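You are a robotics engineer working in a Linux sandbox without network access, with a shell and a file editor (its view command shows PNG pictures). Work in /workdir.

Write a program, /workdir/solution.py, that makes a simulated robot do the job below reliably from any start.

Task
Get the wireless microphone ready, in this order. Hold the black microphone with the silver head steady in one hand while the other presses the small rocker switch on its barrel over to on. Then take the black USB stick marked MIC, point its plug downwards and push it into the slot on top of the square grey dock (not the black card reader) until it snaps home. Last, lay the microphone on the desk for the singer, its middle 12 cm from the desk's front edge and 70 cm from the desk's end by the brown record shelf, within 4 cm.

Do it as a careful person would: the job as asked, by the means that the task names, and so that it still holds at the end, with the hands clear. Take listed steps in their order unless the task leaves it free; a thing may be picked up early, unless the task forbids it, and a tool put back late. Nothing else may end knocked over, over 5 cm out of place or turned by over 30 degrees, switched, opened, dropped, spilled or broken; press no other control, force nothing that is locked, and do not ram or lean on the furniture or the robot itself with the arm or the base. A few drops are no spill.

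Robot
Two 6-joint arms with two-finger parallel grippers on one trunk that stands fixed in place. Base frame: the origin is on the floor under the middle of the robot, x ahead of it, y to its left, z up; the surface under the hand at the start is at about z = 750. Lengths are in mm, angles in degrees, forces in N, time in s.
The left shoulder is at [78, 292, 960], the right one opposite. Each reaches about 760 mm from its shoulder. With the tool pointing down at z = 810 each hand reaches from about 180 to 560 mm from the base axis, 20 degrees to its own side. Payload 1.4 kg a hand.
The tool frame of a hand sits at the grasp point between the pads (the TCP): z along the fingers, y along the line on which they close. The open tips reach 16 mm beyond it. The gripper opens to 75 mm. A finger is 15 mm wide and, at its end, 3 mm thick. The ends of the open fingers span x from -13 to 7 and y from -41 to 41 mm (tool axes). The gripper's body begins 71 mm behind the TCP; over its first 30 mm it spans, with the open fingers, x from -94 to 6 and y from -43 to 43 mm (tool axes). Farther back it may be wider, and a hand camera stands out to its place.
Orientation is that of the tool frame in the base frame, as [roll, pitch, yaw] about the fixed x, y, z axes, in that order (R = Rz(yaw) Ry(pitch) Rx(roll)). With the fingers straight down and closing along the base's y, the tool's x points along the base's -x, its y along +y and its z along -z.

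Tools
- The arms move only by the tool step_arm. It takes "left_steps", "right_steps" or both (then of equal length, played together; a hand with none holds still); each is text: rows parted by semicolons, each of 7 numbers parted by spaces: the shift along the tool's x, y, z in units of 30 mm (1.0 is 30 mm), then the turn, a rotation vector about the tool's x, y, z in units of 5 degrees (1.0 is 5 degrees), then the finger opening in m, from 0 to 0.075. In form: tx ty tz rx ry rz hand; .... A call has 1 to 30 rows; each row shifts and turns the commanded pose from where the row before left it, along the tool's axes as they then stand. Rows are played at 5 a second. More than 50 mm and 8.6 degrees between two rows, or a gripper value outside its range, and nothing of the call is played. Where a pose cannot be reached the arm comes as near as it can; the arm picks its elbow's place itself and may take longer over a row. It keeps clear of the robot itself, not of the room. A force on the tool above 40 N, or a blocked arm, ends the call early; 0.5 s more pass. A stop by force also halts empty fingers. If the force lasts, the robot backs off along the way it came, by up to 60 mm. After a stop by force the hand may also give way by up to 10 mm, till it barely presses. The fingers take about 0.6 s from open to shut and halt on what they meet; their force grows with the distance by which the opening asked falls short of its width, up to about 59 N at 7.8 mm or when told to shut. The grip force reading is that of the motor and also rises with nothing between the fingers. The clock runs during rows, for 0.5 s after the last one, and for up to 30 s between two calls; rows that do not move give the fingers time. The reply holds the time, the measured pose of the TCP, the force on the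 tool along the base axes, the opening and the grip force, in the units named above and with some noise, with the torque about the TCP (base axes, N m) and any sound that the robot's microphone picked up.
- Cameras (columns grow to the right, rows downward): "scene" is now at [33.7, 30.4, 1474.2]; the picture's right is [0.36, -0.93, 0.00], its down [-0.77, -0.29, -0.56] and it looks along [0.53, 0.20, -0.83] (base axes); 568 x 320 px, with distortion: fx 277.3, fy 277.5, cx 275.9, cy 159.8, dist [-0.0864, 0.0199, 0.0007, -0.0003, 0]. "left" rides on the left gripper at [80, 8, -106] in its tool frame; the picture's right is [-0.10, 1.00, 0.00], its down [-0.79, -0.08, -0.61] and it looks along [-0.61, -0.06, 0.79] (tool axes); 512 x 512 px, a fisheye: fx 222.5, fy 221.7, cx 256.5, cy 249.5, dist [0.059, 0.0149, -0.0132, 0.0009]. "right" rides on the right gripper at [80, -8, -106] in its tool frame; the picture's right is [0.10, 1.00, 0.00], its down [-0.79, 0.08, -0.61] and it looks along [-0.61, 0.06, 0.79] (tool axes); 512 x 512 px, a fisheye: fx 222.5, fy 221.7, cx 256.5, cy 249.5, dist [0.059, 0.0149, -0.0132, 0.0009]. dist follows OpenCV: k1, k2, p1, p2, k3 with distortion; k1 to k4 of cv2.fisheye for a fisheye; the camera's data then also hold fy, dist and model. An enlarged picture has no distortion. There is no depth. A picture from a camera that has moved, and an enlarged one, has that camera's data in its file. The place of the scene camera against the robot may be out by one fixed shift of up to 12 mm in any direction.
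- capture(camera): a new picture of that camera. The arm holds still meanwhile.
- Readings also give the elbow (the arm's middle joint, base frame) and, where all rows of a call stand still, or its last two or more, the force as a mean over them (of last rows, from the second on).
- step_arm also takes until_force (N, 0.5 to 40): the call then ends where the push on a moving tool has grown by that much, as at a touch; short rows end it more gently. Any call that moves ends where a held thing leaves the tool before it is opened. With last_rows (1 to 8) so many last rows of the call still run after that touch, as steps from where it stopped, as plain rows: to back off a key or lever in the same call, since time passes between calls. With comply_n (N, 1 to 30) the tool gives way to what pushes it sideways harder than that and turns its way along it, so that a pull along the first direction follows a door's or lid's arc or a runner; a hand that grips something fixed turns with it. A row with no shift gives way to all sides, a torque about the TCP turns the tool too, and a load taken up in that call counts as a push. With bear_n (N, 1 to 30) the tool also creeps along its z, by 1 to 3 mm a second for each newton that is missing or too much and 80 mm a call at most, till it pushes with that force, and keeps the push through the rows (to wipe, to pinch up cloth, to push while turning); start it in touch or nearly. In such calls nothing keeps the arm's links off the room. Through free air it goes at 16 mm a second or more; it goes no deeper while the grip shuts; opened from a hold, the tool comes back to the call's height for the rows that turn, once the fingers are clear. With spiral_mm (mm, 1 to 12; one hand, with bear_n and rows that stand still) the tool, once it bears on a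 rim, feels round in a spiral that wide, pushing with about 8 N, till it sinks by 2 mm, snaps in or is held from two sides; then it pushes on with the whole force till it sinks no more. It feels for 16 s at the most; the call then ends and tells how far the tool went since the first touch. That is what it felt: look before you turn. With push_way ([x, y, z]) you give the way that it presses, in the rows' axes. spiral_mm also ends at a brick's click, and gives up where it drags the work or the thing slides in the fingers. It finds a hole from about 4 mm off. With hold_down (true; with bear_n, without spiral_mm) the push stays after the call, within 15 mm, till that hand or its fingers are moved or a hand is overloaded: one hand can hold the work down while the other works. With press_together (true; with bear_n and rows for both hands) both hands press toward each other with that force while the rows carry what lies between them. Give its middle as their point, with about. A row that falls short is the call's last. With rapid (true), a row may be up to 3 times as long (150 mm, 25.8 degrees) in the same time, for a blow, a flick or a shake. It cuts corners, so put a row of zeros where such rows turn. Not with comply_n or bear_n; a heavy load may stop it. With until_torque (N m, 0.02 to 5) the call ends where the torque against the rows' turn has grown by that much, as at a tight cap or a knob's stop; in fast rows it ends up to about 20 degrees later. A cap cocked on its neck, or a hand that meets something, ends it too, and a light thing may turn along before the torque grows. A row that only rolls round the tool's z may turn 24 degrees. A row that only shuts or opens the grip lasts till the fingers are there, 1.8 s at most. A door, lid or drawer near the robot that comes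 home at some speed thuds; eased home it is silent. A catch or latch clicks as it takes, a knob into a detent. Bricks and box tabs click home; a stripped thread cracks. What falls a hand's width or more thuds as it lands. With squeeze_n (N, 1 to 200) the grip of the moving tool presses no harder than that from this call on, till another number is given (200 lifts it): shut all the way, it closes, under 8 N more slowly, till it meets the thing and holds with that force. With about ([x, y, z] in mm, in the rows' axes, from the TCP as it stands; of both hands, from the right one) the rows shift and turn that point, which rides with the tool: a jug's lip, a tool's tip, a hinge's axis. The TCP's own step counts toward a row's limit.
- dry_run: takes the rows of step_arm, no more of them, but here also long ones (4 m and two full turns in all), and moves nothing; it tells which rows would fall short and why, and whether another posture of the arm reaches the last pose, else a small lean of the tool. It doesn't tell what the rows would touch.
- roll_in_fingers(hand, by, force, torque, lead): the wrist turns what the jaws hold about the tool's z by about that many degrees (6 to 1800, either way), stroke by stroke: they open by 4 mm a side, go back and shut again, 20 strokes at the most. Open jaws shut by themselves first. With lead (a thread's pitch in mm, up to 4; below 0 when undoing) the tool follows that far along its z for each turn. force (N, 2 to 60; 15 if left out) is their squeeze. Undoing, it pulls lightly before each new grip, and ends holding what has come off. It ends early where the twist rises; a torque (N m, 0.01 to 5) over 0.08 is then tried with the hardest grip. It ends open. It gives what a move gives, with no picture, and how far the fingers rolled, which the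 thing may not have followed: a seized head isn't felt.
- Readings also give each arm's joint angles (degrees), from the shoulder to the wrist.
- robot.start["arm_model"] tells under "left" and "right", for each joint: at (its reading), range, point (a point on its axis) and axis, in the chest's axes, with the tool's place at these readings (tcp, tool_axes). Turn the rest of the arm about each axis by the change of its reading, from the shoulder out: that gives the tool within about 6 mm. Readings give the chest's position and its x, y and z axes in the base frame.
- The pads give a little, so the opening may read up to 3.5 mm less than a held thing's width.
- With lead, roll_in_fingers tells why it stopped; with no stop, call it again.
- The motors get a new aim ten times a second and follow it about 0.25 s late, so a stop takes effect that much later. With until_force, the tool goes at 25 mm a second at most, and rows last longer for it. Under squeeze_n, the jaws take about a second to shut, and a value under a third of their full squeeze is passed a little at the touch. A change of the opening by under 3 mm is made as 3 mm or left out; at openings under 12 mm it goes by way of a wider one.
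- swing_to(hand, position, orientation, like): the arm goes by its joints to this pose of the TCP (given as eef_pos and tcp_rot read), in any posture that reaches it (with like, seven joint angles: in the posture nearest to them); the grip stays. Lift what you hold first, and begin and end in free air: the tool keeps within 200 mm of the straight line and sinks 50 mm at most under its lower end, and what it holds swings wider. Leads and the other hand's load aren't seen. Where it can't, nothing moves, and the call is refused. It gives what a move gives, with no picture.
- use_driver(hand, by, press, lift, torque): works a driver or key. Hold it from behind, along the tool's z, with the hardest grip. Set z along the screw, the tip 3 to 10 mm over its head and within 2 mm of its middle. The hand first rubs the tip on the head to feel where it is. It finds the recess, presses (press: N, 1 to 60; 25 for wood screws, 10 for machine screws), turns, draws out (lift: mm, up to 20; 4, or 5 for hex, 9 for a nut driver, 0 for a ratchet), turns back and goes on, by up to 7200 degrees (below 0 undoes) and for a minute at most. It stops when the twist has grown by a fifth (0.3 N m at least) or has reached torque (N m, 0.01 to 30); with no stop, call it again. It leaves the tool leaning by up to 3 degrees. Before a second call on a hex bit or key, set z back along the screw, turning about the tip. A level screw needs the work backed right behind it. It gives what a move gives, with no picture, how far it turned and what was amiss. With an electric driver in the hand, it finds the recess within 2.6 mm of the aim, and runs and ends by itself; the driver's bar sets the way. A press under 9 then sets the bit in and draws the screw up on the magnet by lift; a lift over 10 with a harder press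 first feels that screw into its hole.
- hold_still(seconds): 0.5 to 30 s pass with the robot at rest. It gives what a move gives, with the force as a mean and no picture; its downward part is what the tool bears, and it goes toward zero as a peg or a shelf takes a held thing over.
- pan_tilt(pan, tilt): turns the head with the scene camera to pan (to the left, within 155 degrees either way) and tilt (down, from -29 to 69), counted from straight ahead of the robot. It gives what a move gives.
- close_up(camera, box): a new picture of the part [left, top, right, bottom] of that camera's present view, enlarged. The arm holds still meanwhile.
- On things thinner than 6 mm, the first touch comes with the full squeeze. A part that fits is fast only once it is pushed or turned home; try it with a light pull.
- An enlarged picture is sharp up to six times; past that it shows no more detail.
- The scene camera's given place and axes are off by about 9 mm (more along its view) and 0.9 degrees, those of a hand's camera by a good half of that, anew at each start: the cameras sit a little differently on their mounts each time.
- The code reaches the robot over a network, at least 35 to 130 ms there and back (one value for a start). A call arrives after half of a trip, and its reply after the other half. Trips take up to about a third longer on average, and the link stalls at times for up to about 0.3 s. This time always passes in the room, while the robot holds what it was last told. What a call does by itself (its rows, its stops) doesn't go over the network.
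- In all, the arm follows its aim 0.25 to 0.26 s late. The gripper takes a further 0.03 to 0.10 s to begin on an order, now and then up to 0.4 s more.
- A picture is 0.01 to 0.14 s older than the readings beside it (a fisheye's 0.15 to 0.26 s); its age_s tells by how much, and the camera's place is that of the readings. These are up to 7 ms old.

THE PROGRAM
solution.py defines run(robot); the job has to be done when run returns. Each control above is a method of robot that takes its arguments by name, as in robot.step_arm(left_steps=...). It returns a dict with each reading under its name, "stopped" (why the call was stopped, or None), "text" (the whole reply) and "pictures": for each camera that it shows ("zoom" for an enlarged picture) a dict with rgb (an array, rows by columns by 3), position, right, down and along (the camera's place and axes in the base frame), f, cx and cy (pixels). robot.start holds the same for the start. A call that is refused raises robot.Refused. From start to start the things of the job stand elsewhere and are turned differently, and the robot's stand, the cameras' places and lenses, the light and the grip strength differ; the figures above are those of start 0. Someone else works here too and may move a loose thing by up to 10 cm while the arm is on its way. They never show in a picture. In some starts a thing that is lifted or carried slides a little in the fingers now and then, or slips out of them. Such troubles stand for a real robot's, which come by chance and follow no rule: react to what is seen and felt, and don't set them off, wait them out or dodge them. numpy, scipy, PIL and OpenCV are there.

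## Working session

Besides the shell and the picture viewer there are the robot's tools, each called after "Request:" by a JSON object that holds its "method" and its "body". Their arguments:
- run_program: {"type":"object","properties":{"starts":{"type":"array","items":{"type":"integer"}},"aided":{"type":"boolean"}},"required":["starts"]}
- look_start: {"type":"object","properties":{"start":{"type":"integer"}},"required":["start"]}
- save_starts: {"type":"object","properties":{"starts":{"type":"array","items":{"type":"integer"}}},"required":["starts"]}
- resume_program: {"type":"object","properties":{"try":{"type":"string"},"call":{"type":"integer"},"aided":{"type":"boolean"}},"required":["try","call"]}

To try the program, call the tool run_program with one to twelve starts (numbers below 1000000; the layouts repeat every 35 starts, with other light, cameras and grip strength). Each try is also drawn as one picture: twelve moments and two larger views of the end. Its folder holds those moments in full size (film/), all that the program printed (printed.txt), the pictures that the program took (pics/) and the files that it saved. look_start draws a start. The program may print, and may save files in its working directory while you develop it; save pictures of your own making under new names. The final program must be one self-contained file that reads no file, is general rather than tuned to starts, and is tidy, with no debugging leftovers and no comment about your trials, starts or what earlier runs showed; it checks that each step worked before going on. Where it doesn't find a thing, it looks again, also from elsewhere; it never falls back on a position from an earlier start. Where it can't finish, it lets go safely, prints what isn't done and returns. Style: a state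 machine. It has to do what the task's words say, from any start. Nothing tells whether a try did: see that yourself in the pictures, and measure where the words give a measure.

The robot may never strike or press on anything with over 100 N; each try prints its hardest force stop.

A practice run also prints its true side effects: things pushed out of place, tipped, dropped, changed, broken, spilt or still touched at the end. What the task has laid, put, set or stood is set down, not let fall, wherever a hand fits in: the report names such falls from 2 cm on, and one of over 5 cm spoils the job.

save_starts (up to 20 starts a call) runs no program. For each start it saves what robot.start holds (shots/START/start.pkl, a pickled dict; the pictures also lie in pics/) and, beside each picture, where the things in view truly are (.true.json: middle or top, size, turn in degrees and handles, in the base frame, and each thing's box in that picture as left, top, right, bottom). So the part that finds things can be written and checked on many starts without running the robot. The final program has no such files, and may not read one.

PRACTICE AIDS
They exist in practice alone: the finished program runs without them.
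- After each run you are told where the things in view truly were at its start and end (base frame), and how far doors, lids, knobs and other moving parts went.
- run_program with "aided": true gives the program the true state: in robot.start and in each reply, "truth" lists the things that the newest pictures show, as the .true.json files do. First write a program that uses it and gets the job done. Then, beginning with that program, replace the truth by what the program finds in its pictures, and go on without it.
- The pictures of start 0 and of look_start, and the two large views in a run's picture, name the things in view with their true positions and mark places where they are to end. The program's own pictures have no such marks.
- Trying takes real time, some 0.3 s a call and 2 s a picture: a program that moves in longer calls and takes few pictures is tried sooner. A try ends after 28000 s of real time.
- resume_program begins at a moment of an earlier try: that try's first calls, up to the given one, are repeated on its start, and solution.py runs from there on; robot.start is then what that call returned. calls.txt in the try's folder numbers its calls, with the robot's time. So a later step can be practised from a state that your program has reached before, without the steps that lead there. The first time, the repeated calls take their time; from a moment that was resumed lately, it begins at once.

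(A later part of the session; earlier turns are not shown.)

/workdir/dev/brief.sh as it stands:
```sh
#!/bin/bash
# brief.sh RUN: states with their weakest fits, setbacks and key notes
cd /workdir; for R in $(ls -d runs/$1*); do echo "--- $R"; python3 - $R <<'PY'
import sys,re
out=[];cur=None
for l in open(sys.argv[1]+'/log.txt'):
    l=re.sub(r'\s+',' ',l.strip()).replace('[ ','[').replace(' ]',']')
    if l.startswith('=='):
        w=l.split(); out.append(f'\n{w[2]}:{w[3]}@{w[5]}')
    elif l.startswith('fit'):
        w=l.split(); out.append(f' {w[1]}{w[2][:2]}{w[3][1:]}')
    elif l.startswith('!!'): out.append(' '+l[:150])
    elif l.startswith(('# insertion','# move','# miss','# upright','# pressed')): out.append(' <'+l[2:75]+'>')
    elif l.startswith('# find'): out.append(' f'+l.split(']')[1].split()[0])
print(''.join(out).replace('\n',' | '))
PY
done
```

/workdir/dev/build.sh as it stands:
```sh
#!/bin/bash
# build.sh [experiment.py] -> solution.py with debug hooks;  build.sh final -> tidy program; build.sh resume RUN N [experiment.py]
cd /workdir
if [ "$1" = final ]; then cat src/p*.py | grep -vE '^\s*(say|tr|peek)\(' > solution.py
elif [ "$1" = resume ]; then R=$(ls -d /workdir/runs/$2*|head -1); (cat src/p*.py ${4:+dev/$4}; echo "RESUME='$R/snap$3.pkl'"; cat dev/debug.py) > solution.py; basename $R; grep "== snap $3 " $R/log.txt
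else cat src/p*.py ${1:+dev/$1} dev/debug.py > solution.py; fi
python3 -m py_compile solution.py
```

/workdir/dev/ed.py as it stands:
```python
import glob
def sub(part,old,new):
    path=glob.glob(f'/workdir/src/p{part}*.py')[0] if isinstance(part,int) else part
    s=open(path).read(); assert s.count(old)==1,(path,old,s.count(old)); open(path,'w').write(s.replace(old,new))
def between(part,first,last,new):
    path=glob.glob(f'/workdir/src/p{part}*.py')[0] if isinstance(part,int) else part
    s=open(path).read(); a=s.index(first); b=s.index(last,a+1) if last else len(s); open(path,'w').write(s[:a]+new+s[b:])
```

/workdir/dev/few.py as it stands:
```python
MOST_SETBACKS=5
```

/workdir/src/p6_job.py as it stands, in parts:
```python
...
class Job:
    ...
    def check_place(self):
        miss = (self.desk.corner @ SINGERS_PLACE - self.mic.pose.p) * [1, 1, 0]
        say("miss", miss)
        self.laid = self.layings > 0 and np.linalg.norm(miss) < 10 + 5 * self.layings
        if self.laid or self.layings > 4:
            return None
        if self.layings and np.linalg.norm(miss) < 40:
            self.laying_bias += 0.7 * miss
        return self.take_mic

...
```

Request:
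{"method": "run_program", "body": {"starts": [11,38,46,37], "aided": true}}

```text
start 11: the program ran to its end; ended at 463 s after 266 calls; force stops 0; side effects: none; picture: runs/071_start11/film.png
truly, at the start (base frame, mm): wireless microphone middle [487.0, 137.0, 772.0], turned -135.0 degrees; microphone switch middle [481.0, 159.0, 787.0], turned to -10.0 degrees (shut -10.0, open 10.0); usb dock middle [522.0, -14.0, 780.0], turned -130.0 degrees; pitch wheel middle [347.0, -368.0, 790.0], turned to -0.0 degrees (shut -40.0, open 40.0); octave down button middle [390.0, -409.0, 807.0], slid to -0.0 (shut 0.0, open 2.0); modulation wheel middle [326.0, -389.0, 790.0], turned to -0.0 degrees (shut 0.0, open 80.0); octave up button middle [369.0, -431.0, 807.0], slid to -0.0 (shut 0.0, open 2.0); volume slider middle [303.0, -412.0, 813.0], slid to 22.0 (shut 0.0, open 44.0); midi keyboard power switch middle [347.0, -454.0, 808.0], turned to 10.0 degrees (shut -10.0, open 10.0); usb stick middle [526.0, -316.0, 754.0], turned -73.0 degrees; usb stick middle [510.0, -204.0, 754.0], turned -65.0 degrees; first octave c key middle [287.0, -442.0, 799.0], turned to -0.0 degrees (shut 0.0, open 3.0); usb stick middle [546.0, -270.0, 754.0], turned -35.0 degrees; usb stick middle [550.0, -224.0, 754.0], turned -57.0 degrees; first octave c sharp key middle [302.0, -473.0, 804.0], turned to -0.0 degrees (shut 0.0, open 3.0); first octave d key middle [270.0, -462.0, 799.0], turned to -0.0 degrees (shut 0.0, open 3.0)
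truly, at the end (base frame, mm): wireless microphone middle [336.0, -34.0, 772.0], turned -139.0 degrees; microphone switch middle [332.0, -12.0, 787.0], turned to 10.0 degrees (shut -10.0, open 10.0); usb dock middle [488.0, -8.0, 764.0], turned -126.0 degrees; first octave f sharp key middle [253.0, -524.0, 804.0], turned to -0.0 degrees (shut 0.0, open 3.0); first octave f key middle [236.0, -493.0, 799.0], turned to -0.0 degrees (shut 0.0, open 3.0); first octave g sharp key middle [234.0, -544.0, 804.0], turned to -0.0 degrees (shut 0.0, open 3.0); first octave d sharp key middle [282.0, -494.0, 804.0], turned to -0.0 degrees (shut 0.0, open 3.0); first octave g key middle [220.0, -512.0, 799.0], turned to -0.0 degrees (shut 0.0, open 3.0); first octave e key middle [251.0, -480.0, 799.0], turned to -0.0 degrees (shut 0.0, open 3.0); first octave a key middle [202.0, -531.0, 799.0], turned to -0.0 degrees (shut 0.0, open 3.0); first octave d key middle [270.0, -462.0, 799.0], turned to -0.0 degrees (shut 0.0, open 3.0); first octave a sharp key middle [215.0, -564.0, 804.0], turned to -0.0 degrees (shut 0.0, open 3.0); first octave c sharp key middle [302.0, -473.0, 804.0], turned to -0.0 degrees (shut 0.0, open 3.0); first octave b key middle [183.0, -548.0, 799.0], turned to -0.0 degrees (shut 0.0, open 3.0); first octave c key middle [287.0, -442.0, 799.0], turned to -0.0 degrees (shut 0.0, open 3.0); volume slider middle [303.0, -412.0, 813.0], slid to 22.0 (shut 0.0, open 44.0)
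truly, parts that move: microphone switch turns from -10 (shut) to 10 (open) degrees: -10 at the start, -10 to 10 on the way, 10 at the end; pitch wheel turns from -40 (shut) to 40 (open) degrees: -0 at the start, -0 to -0 on the way, -0 at the end; octave down button slides from 0 (shut) to 2 (open) mm: -0 at the start, -0 to -0 on the way, -0 at the end; modulation wheel turns from 0 (shut) to 80 (open) degrees: -0 at the start, -0 to -0 on the way, -0 at the end; octave up button slides from 0 (shut) to 2 (open) mm: -0 at the start, -0 to -0 on the way, -0 at the end; volume slider slides from 0 (shut) to 44 (open) mm: 22 at the start, 22 to 22 on the way, 22 at the end; midi keyboard power switch turns from -10 (shut) to 10 (open) degrees: 10 at the start, 10 to 10 on the way, 10 at the end; first octave c key turns from 0 (shut) to 3 (open) degrees: -0 at the start, -0 to -0 on the way, -0 at the end
done: switch the microphone on
done: plug the MIC stick into the dock
done: lay the microphone at the singer's place

start 38: the program ran to its end; ended at 364 s after 199 calls; force stops 0; side effects: none; picture: runs/071_start38/film.png
truly, at the start (base frame, mm): wireless microphone middle [522.0, 101.0, 772.0], turned -135.0 degrees; microphone switch middle [516.0, 124.0, 787.0], turned to -10.0 degrees (shut -10.0, open 10.0); usb dock middle [522.0, -137.0, 764.0], turned -49.0 degrees; pitch wheel middle [382.0, -403.0, 790.0], turned to -0.0 degrees (shut -40.0, open 40.0); modulation wheel middle [361.0, -425.0, 790.0], turned to -0.0 degrees (shut 0.0, open 80.0); octave down button middle [425.0, -445.0, 807.0], slid to -0.0 (shut 0.0, open 2.0); volume slider middle [338.0, -447.0, 813.0], slid to 22.0 (shut 0.0, open 44.0); octave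 up button middle [405.0, -466.0, 807.0], slid to -0.0 (shut 0.0, open 2.0); usb stick middle [545.0, -240.0, 754.0], turned -65.0 degrees; midi keyboard power switch middle [382.0, -489.0, 808.0], turned to 10.0 degrees (shut -10.0, open 10.0); first octave c key middle [322.0, -477.0, 799.0], turned to -0.0 degrees (shut 0.0, open 3.0); usb stick middle [561.0, -351.0, 754.0], turned -73.0 degrees; usb stick middle [582.0, -306.0, 754.0], turned -35.0 degrees; usb stick middle [585.0, -259.0, 754.0], turned -57.0 degrees; first octave c sharp key middle [338.0, -508.0, 804.0], turned to -0.0 degrees (shut 0.0, open 3.0); first octave d key middle [305.0, -497.0, 799.0], turned to -0.0 degrees (shut 0.0, open 3.0)
truly, at the end (base frame, mm): wireless microphone middle [378.0, -79.0, 772.0], turned -137.0 degrees; microphone switch middle [373.0, -56.0, 787.0], turned to 10.0 degrees (shut -10.0, open 10.0); usb dock middle [522.0, -140.0, 764.0], turned -50.0 degrees; first octave f key middle [272.0, -528.0, 799.0], turned to -0.0 degrees (shut 0.0, open 3.0); first octave g key middle [255.0, -547.0, 799.0], turned to -0.0 degrees (shut 0.0, open 3.0); first octave e key middle [286.0, -515.0, 799.0], turned to -0.0 degrees (shut 0.0, open 3.0); first octave a key middle [237.0, -566.0, 799.0], turned to -0.0 degrees (shut 0.0, open 3.0); first octave f sharp key middle [289.0, -559.0, 804.0], turned to -0.0 degrees (shut 0.0, open 3.0); first octave g sharp key middle [270.0, -579.0, 804.0], turned to -0.0 degrees (shut 0.0, open 3.0); first octave d key middle [305.0, -497.0, 799.0], turned to -0.0 degrees (shut 0.0, open 3.0); first octave d sharp key middle [318.0, -529.0, 804.0], turned to -0.0 degrees (shut 0.0, open 3.0); first octave b key middle [219.0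, -584.0, 799.0], turned to -0.0 degrees (shut 0.0, open 3.0); first octave a sharp key middle [251.0, -599.0, 804.0], turned to -0.0 degrees (shut 0.0, open 3.0); volume slider middle [338.0, -447.0, 813.0], slid to 22.0 (shut 0.0, open 44.0); first octave c key middle [322.0, -477.0, 799.0], turned to -0.0 degrees (shut 0.0, open 3.0); first octave c sharp key middle [338.0, -508.0, 804.0], turned to -0.0 degrees (shut 0.0, open 3.0)
truly, parts that move: microphone switch turns from -10 (shut) to 10 (open) degrees: -10 at the start, -10 to 10 on the way, 10 at the end; pitch wheel turns from -40 (shut) to 40 (open) degrees: -0 at the start, -0 to -0 on the way, -0 at the end; modulation wheel turns from 0 (shut) to 80 (open) degrees: -0 at the start, -0 to -0 on the way, -0 at the end; octave down button slides from 0 (shut) to 2 (open) mm: -0 at the start, -0 to -0 on the way, -0 at the end; volume slider slides from 0 (shut) to 44 (open) mm: 22 at the start, 22 to 22 on the way, 22 at the end; octave up button slides from 0 (shut) to 2 (open) mm: -0 at the start, -0 to -0 on the way, -0 at the end; midi keyboard power switch turns from -10 (shut) to 10 (open) degrees: 10 at the start, 10 to 10 on the way, 10 at the end; first octave c key turns from 0 (shut) to 3 (open) degrees: -0 at the start, -0 to -0 on the way, -0 at the end
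done: switch the microphone on
done: plug the MIC stick into the dock
done: lay the microphone at the singer's place

start 46: the program ran to its end; ended at 506 s after 295 calls; force stops 0; side effects: none; picture: runs/071_start46/film.png
truly, at the start (base frame, mm): wireless microphone middle [487.0, 137.0, 772.0], turned -135.0 degrees; microphone switch middle [481.0, 159.0, 787.0], turned to -10.0 degrees (shut -10.0, open 10.0); usb dock middle [522.0, -14.0, 780.0], turned -130.0 degrees; pitch wheel middle [347.0, -368.0, 790.0], turned to -0.0 degrees (shut -40.0, open 40.0); octave down button middle [390.0, -409.0, 807.0], slid to -0.0 (shut 0.0, open 2.0); modulation wheel middle [326.0, -389.0, 790.0], turned to -0.0 degrees (shut 0.0, open 80.0); octave up button middle [369.0, -431.0, 807.0], slid to -0.0 (shut 0.0, open 2.0); volume slider middle [303.0, -412.0, 813.0], slid to 22.0 (shut 0.0, open 44.0); midi keyboard power switch middle [347.0, -454.0, 808.0], turned to 10.0 degrees (shut -10.0, open 10.0); usb stick middle [526.0, -316.0, 754.0], turned -73.0 degrees; usb stick middle [510.0, -204.0, 754.0], turned -65.0 degrees; first octave c key middle [287.0, -442.0, 799.0], turned to -0.0 degrees (shut 0.0, open 3.0); usb stick middle [546.0, -270.0, 754.0], turned -35.0 degrees; usb stick middle [550.0, -224.0, 754.0], turned -57.0 degrees; first octave c sharp key middle [302.0, -473.0, 804.0], turned to -0.0 degrees (shut 0.0, open 3.0); first octave d key middle [270.0, -462.0, 799.0], turned to -0.0 degrees (shut 0.0, open 3.0)
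truly, at the end (base frame, mm): wireless microphone middle [320.0, -64.0, 772.0], turned -138.0 degrees; microphone switch middle [316.0, -41.0, 787.0], turned to 10.0 degrees (shut -10.0, open 10.0); usb dock middle [495.0, -6.0, 764.0], turned -129.0 degrees; first octave f sharp key middle [253.0, -524.0, 804.0], turned to -0.0 degrees (shut 0.0, open 3.0); first octave g sharp key middle [234.0, -544.0, 804.0], turned to -0.0 degrees (shut 0.0, open 3.0); first octave f key middle [236.0, -493.0, 799.0], turned to -0.0 degrees (shut 0.0, open 3.0); first octave g key middle [220.0, -512.0, 799.0], turned to -0.0 degrees (shut 0.0, open 3.0); first octave d sharp key middle [282.0, -494.0, 804.0], turned to -0.0 degrees (shut 0.0, open 3.0); first octave e key middle [251.0, -480.0, 799.0], turned to -0.0 degrees (shut 0.0, open 3.0); first octave a key middle [202.0, -531.0, 799.0], turned to -0.0 degrees (shut 0.0, open 3.0); first octave a sharp key middle [215.0, -564.0, 804.0], turned to -0.0 degrees (shut 0.0, open 3.0); first octave d key middle [270.0, -462.0, 799.0], turned to -0.0 degrees (shut 0.0, open 3.0); first octave c sharp key middle [302.0, -473.0, 804.0], turned to -0.0 degrees (shut 0.0, open 3.0); first octave b key middle [183.0, -548.0, 799.0], turned to -0.0 degrees (shut 0.0, open 3.0); first octave c key middle [287.0, -442.0, 799.0], turned to -0.0 degrees (shut 0.0, open 3.0); volume slider middle [303.0, -412.0, 813.0], slid to 22.0 (shut 0.0, open 44.0)
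truly, parts that move: microphone switch turns from -10 (shut) to 10 (open) degrees: -10 at the start, -10 to 10 on the way, 10 at the end; pitch wheel turns from -40 (shut) to 40 (open) degrees: -0 at the start, -0 to -0 on the way, -0 at the end; octave down button slides from 0 (shut) to 2 (open) mm: -0 at the start, -0 to -0 on the way, -0 at the end; modulation wheel turns from 0 (shut) to 80 (open) degrees: -0 at the start, -0 to -0 on the way, -0 at the end; octave up button slides from 0 (shut) to 2 (open) mm: -0 at the start, -0 to -0 on the way, -0 at the end; volume slider slides from 0 (shut) to 44 (open) mm: 22 at the start, 22 to 22 on the way, 22 at the end; midi keyboard power switch turns from -10 (shut) to 10 (open) degrees: 10 at the start, 10 to 10 on the way, 10 at the end; first octave c key turns from 0 (shut) to 3 (open) degrees: -0 at the start, -0 to -0 on the way, -0 at the end
done: switch the microphone on
done: plug the MIC stick into the dock
done: lay the microphone at the singer's place

start 37: the program ran to its end; ended at 296 s after 158 calls; force stops 0; side effects: stick green was pushed out of place; picture: runs/071_start37/film.png
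truly, at the start (base frame, mm): wireless microphone middle [522.0, 30.0, 772.0], turned -135.0 degrees; usb dock middle [673.0, -339.0, 766.0], turned 60.0 degrees; microphone receiver middle [410.0, -85.0, 754.0], turned -135.0 degrees; pitch wheel middle [382.0, -474.0, 790.0], turned to -0.0 degrees (shut -40.0, open 40.0); usb stick middle [545.0, -310.0, 754.0], turned -65.0 degrees; modulation wheel middle [361.0, -495.0, 790.0], turned to -0.0 degrees (shut 0.0, open 80.0); volume slider middle [338.0, -518.0, 813.0], slid to 22.0 (shut 0.0, open 44.0); octave down button middle [425.0, -515.0, 807.0], slid to -0.0 (shut 0.0, open 2.0); first octave c key middle [322.0, -548.0, 799.0], turned to -0.0 degrees (shut 0.0, open 3.0); octave up button middle [405.0, -537.0, 807.0], slid to -0.0 (shut 0.0, open 2.0); usb stick middle [604.0, -322.0, 755.0], turned -56.0 degrees
truly, at the end (base frame, mm): wireless microphone middle [378.0, -143.0, 772.0], turned -137.0 degrees; microphone switch middle [373.0, -121.0, 787.0], turned to 10.0 degrees (shut -10.0, open 10.0); usb dock middle [681.0, -345.0, 766.0], turned 66.0 degrees; desk front top [138.0, -421.0, 750.0], turned -135.0 degrees; volume slider middle [338.0, -518.0, 813.0], slid to 22.0 (shut 0.0, open 44.0); first octave d key middle [305.0, -568.0, 799.0], turned to -0.0 degrees (shut 0.0, open 3.0); first octave e key middle [286.0, -586.0, 799.0], turned to -0.0 degrees (shut 0.0, open 3.0); first octave c key middle [322.0, -548.0, 799.0], turned to -0.0 degrees (shut 0.0, open 3.0); first octave f key middle [272.0, -599.0, 799.0], turned to -0.0 degrees (shut 0.0, open 3.0); first octave g key middle [255.0, -618.0, 799.0], turned to -0.0 degrees (shut 0.0, open 3.0); first octave d sharp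 key middle [318.0, -600.0, 804.0], turned to -0.0 degrees (shut 0.0, open 3.0); first octave c sharp key middle [338.0, -579.0, 804.0], turned to -0.0 degrees (shut 0.0, open 3.0); first octave f sharp key middle [289.0, -630.0, 804.0], turned to -0.0 degrees (shut 0.0, open 3.0); first octave a key middle [237.0, -637.0, 799.0], turned to -0.0 degrees (shut 0.0, open 3.0); modulation wheel middle [361.0, -495.0, 790.0], turned to -0.0 degrees (shut 0.0, open 80.0); first octave g sharp key middle [270.0, -650.0, 804.0], turned to -0.0 degrees (shut 0.0, open 3.0)
truly, parts that move: pitch wheel turns from -40 (shut) to 40 (open) degrees: -0 at the start, -0 to -0 on the way, -0 at the end; modulation wheel turns from 0 (shut) to 80 (open) degrees: -0 at the start, -0 to -0 on the way, -0 at the end; volume slider slides from 0 (shut) to 44 (open) mm: 22 at the start, 22 to 22 on the way, 22 at the end; octave down button slides from 0 (shut) to 2 (open) mm: -0 at the start, -0 to -0 on the way, -0 at the end; first octave c key turns from 0 (shut) to 3 (open) degrees: -0 at the start, -0 to -0 on the way, -0 at the end; octave up button slides from 0 (shut) to 2 (open) mm: -0 at the start, -0 to -0 on the way, -0 at the end; first octave d key turns from 0 (shut) to 3 (open) degrees: -0 at the start, -0 to -0 on the way, -0 at the end; first octave e key turns from 0 (shut) to 3 (open) degrees: -0 at the start, -0 to -0 on the way, -0 at the end
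done: switch the microphone on
done: plug the MIC stick into the dock
done: lay the microphone at the singer's place
```

```bash
cd /workdir; dev/brief.sh 071; ls runs/071_start37 runs/071_start37/film runs/071_start37/pics | head -120 | tr '\n' ' '
```

```text
--- runs/071_start11
 | 0:clear_hands@0 | 1:survey@7 f0.94 f0.97 f0.0 f0.92 | 2:gauge_cameras@14 0ot.99 1ot.00 | 3:take_mic@26 2mi.96 3mi.84 | 4:offer_mic@41 4mi.91 5mi.92 6of.89 7on.48 | 5:press_switch@49 8mi.92 9of.81 10on.53 11mi.93 12of.75 13on.50 <pressed (2.0, 1.9) true [415.0, 66.0, 795.0] tilt 81 roll 13 yaw -78 sw [> 14mi.93 15of.51 16on.89 | 6:return_mic@69 | 7:survey@85 f0.91 f0.97 f0.92 | 8:level_dock@91 17do.94 18do.80 | 9:survey@102 f0.91 f0.97 f0.92 | 10:take_stick@108 <insertion 18.4295171174466 -90 30 room 16.76218350440374> 19st.95 20st.97 | 11:hand_over@119 21st.97 22st.95 23st.84 24ot.93 25st.87 26ot.83 27st.95 28ot.84 | 12:aim_stick@152 29st.90 30do.95 31do.86 32st.91 | 13:enter_slot@164 33st.71 34do.82 35do.81 36do.80 37do.80 38do.79 39do.78 40do.80 | 14:straighten@187 41do.84 <upright [-0.8 0.3 -10.]> | 15:push_home@193 42do.83 | 16:leave_stick@199 | 17:survey@203 f0.92 | 18:check_place@207 <miss [-152.9 -186.3 -0.]> | 19:take_mic@207 43mi.97 44mi.97 | 20:lay_mic@220 | 21:survey@233 f0.94 | 22:check_place@237 <miss [-17.1 -10.5 -0.]> | 23:take_mic@237 45mi.94 46mi.80 | 24:lay_mic@250 | 25:survey@262 f0.93 | 26:check_place@266 <miss [9.1 4. -0.]>
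--- runs/071_start37
 | 0:clear_hands@0 | 1:survey@2 f0.9 f0.94 f0.92 | 2:gauge_cameras@8 0ot.00 1ot.00 | 3:take_mic@16 2mi.98 3mi.89 | 4:offer_mic@31 4mi.93 5mi.92 6of.87 7on.55 | 5:press_switch@39 8mi.95 9of.72 10on.40 11mi.92 12of.64 13on.32 <pressed (2.0, 1.9) true [456.0, -34.0, 802.0] tilt 80 roll 6 yaw -64 sw [> 14mi.94 15of.59 16on.84 | 6:return_mic@59 | 7:survey@70 f0.87 f0.93 f0.9 | 8:take_stick@76 <insertion 1.5686007982343249 0 55 room 16.53963620631737> 17st.85 18st.83 | 9:aim_stick@88 19st.97 20do.91 21do.86 22st.96 | 10:enter_slot@99 23st.97 24do.79 25do.39 26do.82 27do.81 28do.79 | 11:straighten@113 29do.77 <upright [0.1 -0.4 -9.8]> | 12:push_home@119 | 13:leave_stick@122 | 14:survey@126 f0.87 | 15:check_place@130 <miss [-159.7 -180.7 -0.]> | 16:take_mic@130 30mi.98 31mi.88 | 17:lay_mic@145 | 18:survey@154 f0.95 | 19:check_place@158 <miss [-6.5 -3.2 -0.]>
--- runs/071_start38
 | 0:clear_hands@0 | 1:survey@3 f0.91 f0.95 f0.0 f0.93 | 2:gauge_cameras@10 0ot.99 1ot.00 | 3:take_mic@18 2mi.93 3mi.77 | 4:offer_mic@31 4mi.90 5mi.87 6of.00 7on.60 | 5:press_switch@39 8mi.86 9of.88 10on.42 11mi.81 12of.94 13on.34 <pressed (2.0, 1.9) true [430.0, 16.0, 799.0] tilt 83 roll 5 yaw -74 sw [4> 14mi.89 15of.62 16on.93 | 6:return_mic@58 | 7:survey@70 f0.91 f0.95 f0.93 | 8:take_stick@76 <insertion 20.0 180 30 room 9.774498360930238> 17st.95 18st.94 | 9:hand_over@87 19st.97 20st.97 21st.82 22ot.00 23st.97 24ot.00 25st.97 26ot.94 | 10:aim_stick@117 27st.00 28do.96 29do.79 30st.90 | 11:enter_slot@128 31st.75 32do.77 33do.75 34do.75 35do.77 36do.75 37do.76 38do.76 39do.75 | 12:straighten@154 40do.76 <upright [1. 5.6 -13.1]> | 13:push_home@160 41do.79 | 14:leave_stick@166 | 15:survey@170 f0.93 | 16:check_place@174 <miss [-158. -187.2 -0.]> | 17:take_mic@174 42mi.80 43mi.87 | 18:lay_mic@186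 | 19:survey@195 f0.86 | 20:check_place@199 <miss [-10.2 -6.7 -0.]>
--- runs/071_start46
 | 0:clear_hands@0 | 1:survey@7 f0.91 f0.38 f0.96 f0.88 | 2:gauge_cameras@14 0ot.99 1ot.00 | 3:take_mic@26 2mi.91 3mi.85 | 4:offer_mic@39 4mi.83 5mi.88 6of.89 7on.57 | 5:press_switch@47 8mi.87 9of.94 10on.59 11mi.85 12of.94 13on.49 <pressed (2.0, 1.9) true [346.0, -37.0, 794.0] tilt 84 roll -10 yaw -71 sw> 14mi.87 15of.63 16on.95 | 6:return_mic@66 | 7:survey@81 f0.91 f0.94 f0.91 | 8:level_dock@87 17do.97 18do.72 | 9:survey@98 f0.91 f0.98 f0.91 | 10:take_stick@104 <insertion 20.0 -90 30 room 22.681289673602148> 19st.93 20st.97 | 11:hand_over@115 21st.97 22st.98 23st.86 24ot.76 25st.94 26ot.83 27st.92 28ot.95 | 12:aim_stick@148 29st.93 30do.96 31do.84 32st.86 | 13:enter_slot@159 33st.88 34do.85 35do.81 36do.82 37do.83 38do.84 39do.86 40do.86 41do.87 | 14:withdraw_plug@185 42do.86 | 15:enter_slot@189 43st.86 44do.86 45do.84 46do.82 47do.83 48do.84 49do.84 50do.85 | 16:straighten@212 51do.89 <upright [-0.3 -0.2 -10.4]> | 17:push_home@218 52do.87 | 18:leave_stick@224 | 19:survey@228 f0.9 | 20:check_place@232 <miss [-159.1 -208.8 -0.]> | 21:take_mic@232 53mi.91 54mi.86 | 22:lay_mic@249 | 23:survey@262 f0.89 | 24:check_place@266 <miss [-22.7 -18.8 -0.]> | 25:take_mic@266 55mi.88 56mi.77 | 26:lay_mic@279 | 27:survey@291 f0.9 | 28:check_place@295 <miss [11.4 10.5 -0.]>
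```

View /workdir/runs/071_start37/film.png

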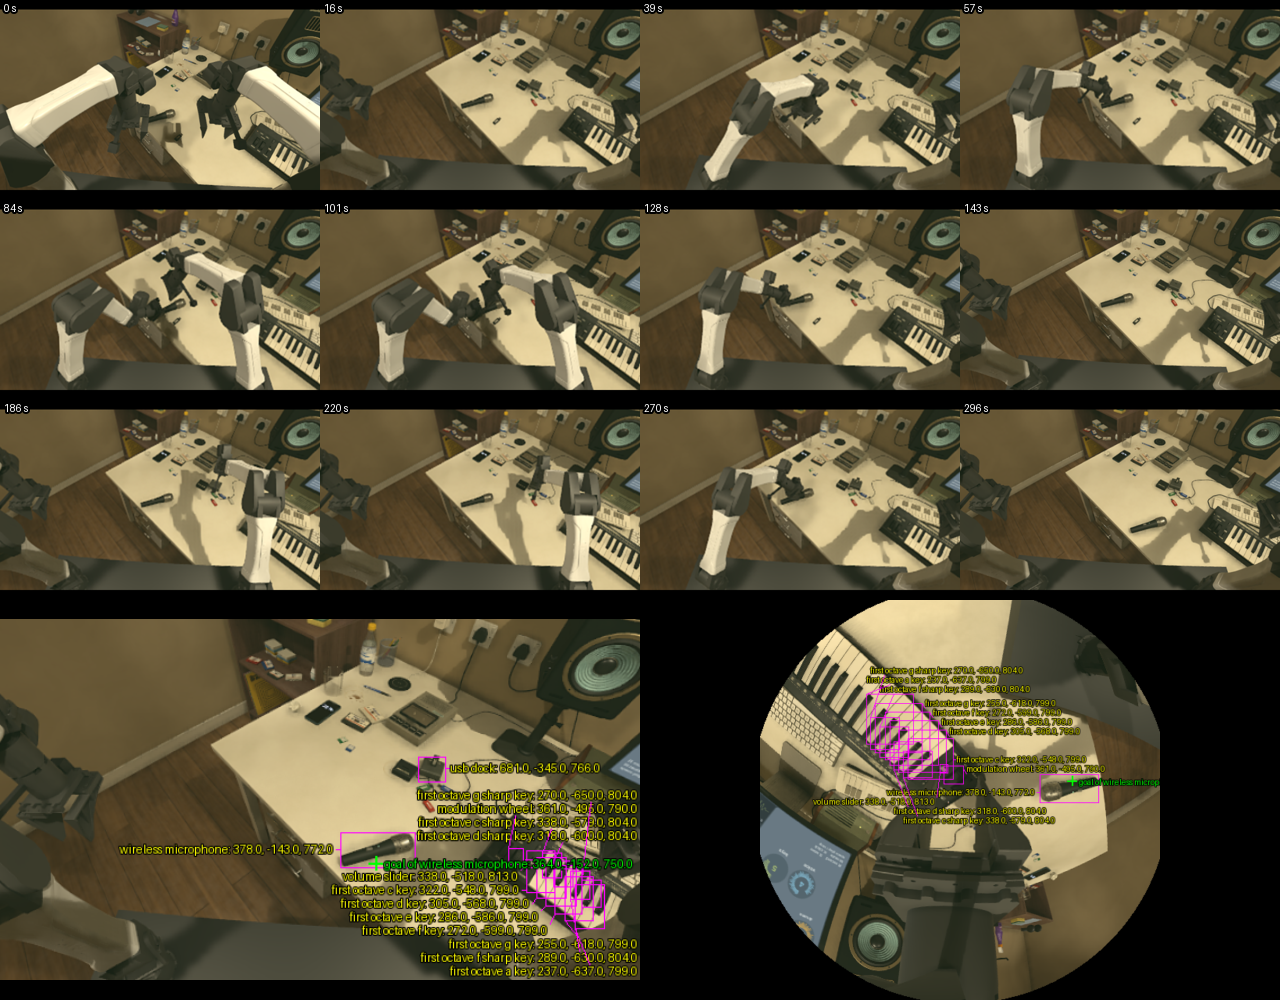

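```bash
cd /workdir; cat dev/goals.py; for R in runs/06[0-7]_* runs/071_*; do echo "$(basename $R) $(grep -h '^# miss' $R/log.txt 2>/dev/null | tail -n +2 | sed 's/# miss//; s/ *-\?0\. *\]/]/' | tr -s ' ' | tr '\n' ' ')"; done | grep '\['
```

```text
import sys,glob,re,numpy as np
E=[]
for run in sys.argv[1:]:
  for R in sorted(glob.glob(f'/workdir/runs/{run}*')):
    try: text=open(R+'/log.txt').read()
    except: continue
    m=re.search(r'# find microphone .*?array\(\[(.*?)\]',text); g=re.search(r'# goal \[(.*?)\]',text); t=re.search(r'T microphone \[(.*?)\]',text)
    if not(m and g and t): continue
    m,g,t=(np.array(x[1].replace(',',' ').split(),float)[:2] for x in (m,g,t))
    e=g-m+(157,183); a=np.array([[.707,.707],[.707,-.707]]); E.append(a@e)
    print(R.split('/')[-1].replace('_start','/'),np.round(a@(m-t)).astype(int),np.round(a@e).astype(int),end=' | ')
print(); print(np.mean(E,0),np.std(E,0))
060_start12  [-191. -222.8]  [-5.6 -6.7] 
060_start4  [11.1 8.] 
060_start7  [ 6.6 3.] 
060_start8  [-154.5 -166.1]  [ 4.4 8.] 
060_start9  [-13.1 -0.4] 
062_start14  [ 4. 0.8] 
062_start15  [ 5.4 1.2] 
062_start16  [-5.1 1.7] 
062_start18  [ 3.4 -1.1] 
062_start19  [-11.2 -4.7] 
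062_start20  [-16.4 -7.5]  [ 8.3 5.] 
062_start6  [-152.3 -184.8]  [-152.2 -185.]  [-9.1 -1.3] 
064_start21  [-0.7 6.3] 
064_start23  [-17.1 -5.5]  [ 8.6 2.7] 
064_start24  [ 0.9 4.4] 
064_start26  [-0.2 -3.2] 
064_start27  [-11.7 -9.4] 
066_start21  [ 2.2 -1.2] 
066_start22  [-10.1 -6.1] 
066_start25  [ 6.8 12.4] 
066_start28  [ 1.1 3.7] 
066_start29  [ 0.4 -1.8] 
066_start30  [ 1.4 5.2] 
066_start31  [-10.8 -3.2] 
067_start32  [-6.9 0.7] 
067_start33  [-8.6 -5.1] 
067_start34  [-9.3 0.5] 
067_start56  [ 6.3 5.3] 
067_start57  [-14.3 -4.6] 
071_start11  [-17.1 -10.5]  [ 9.1 4.] 
071_start37  [-6.5 -3.2] 
071_start38  [-10.2 -6.7] 
071_start46  [-22.7 -18.8]  [11.4 10.5] 
```

```bash
cd /workdir/dev; cat > /tmp/ed1.py <<'E'
from ed import *
sub(6,'if self.layings and np.linalg.norm(miss) < 40:','if self.layings > 1 and np.linalg.norm(miss) < 40:')
E
PYTHONPATH=. python3 /tmp/ed1.py; ./build.sh few.py
```

```text
(no output)
```

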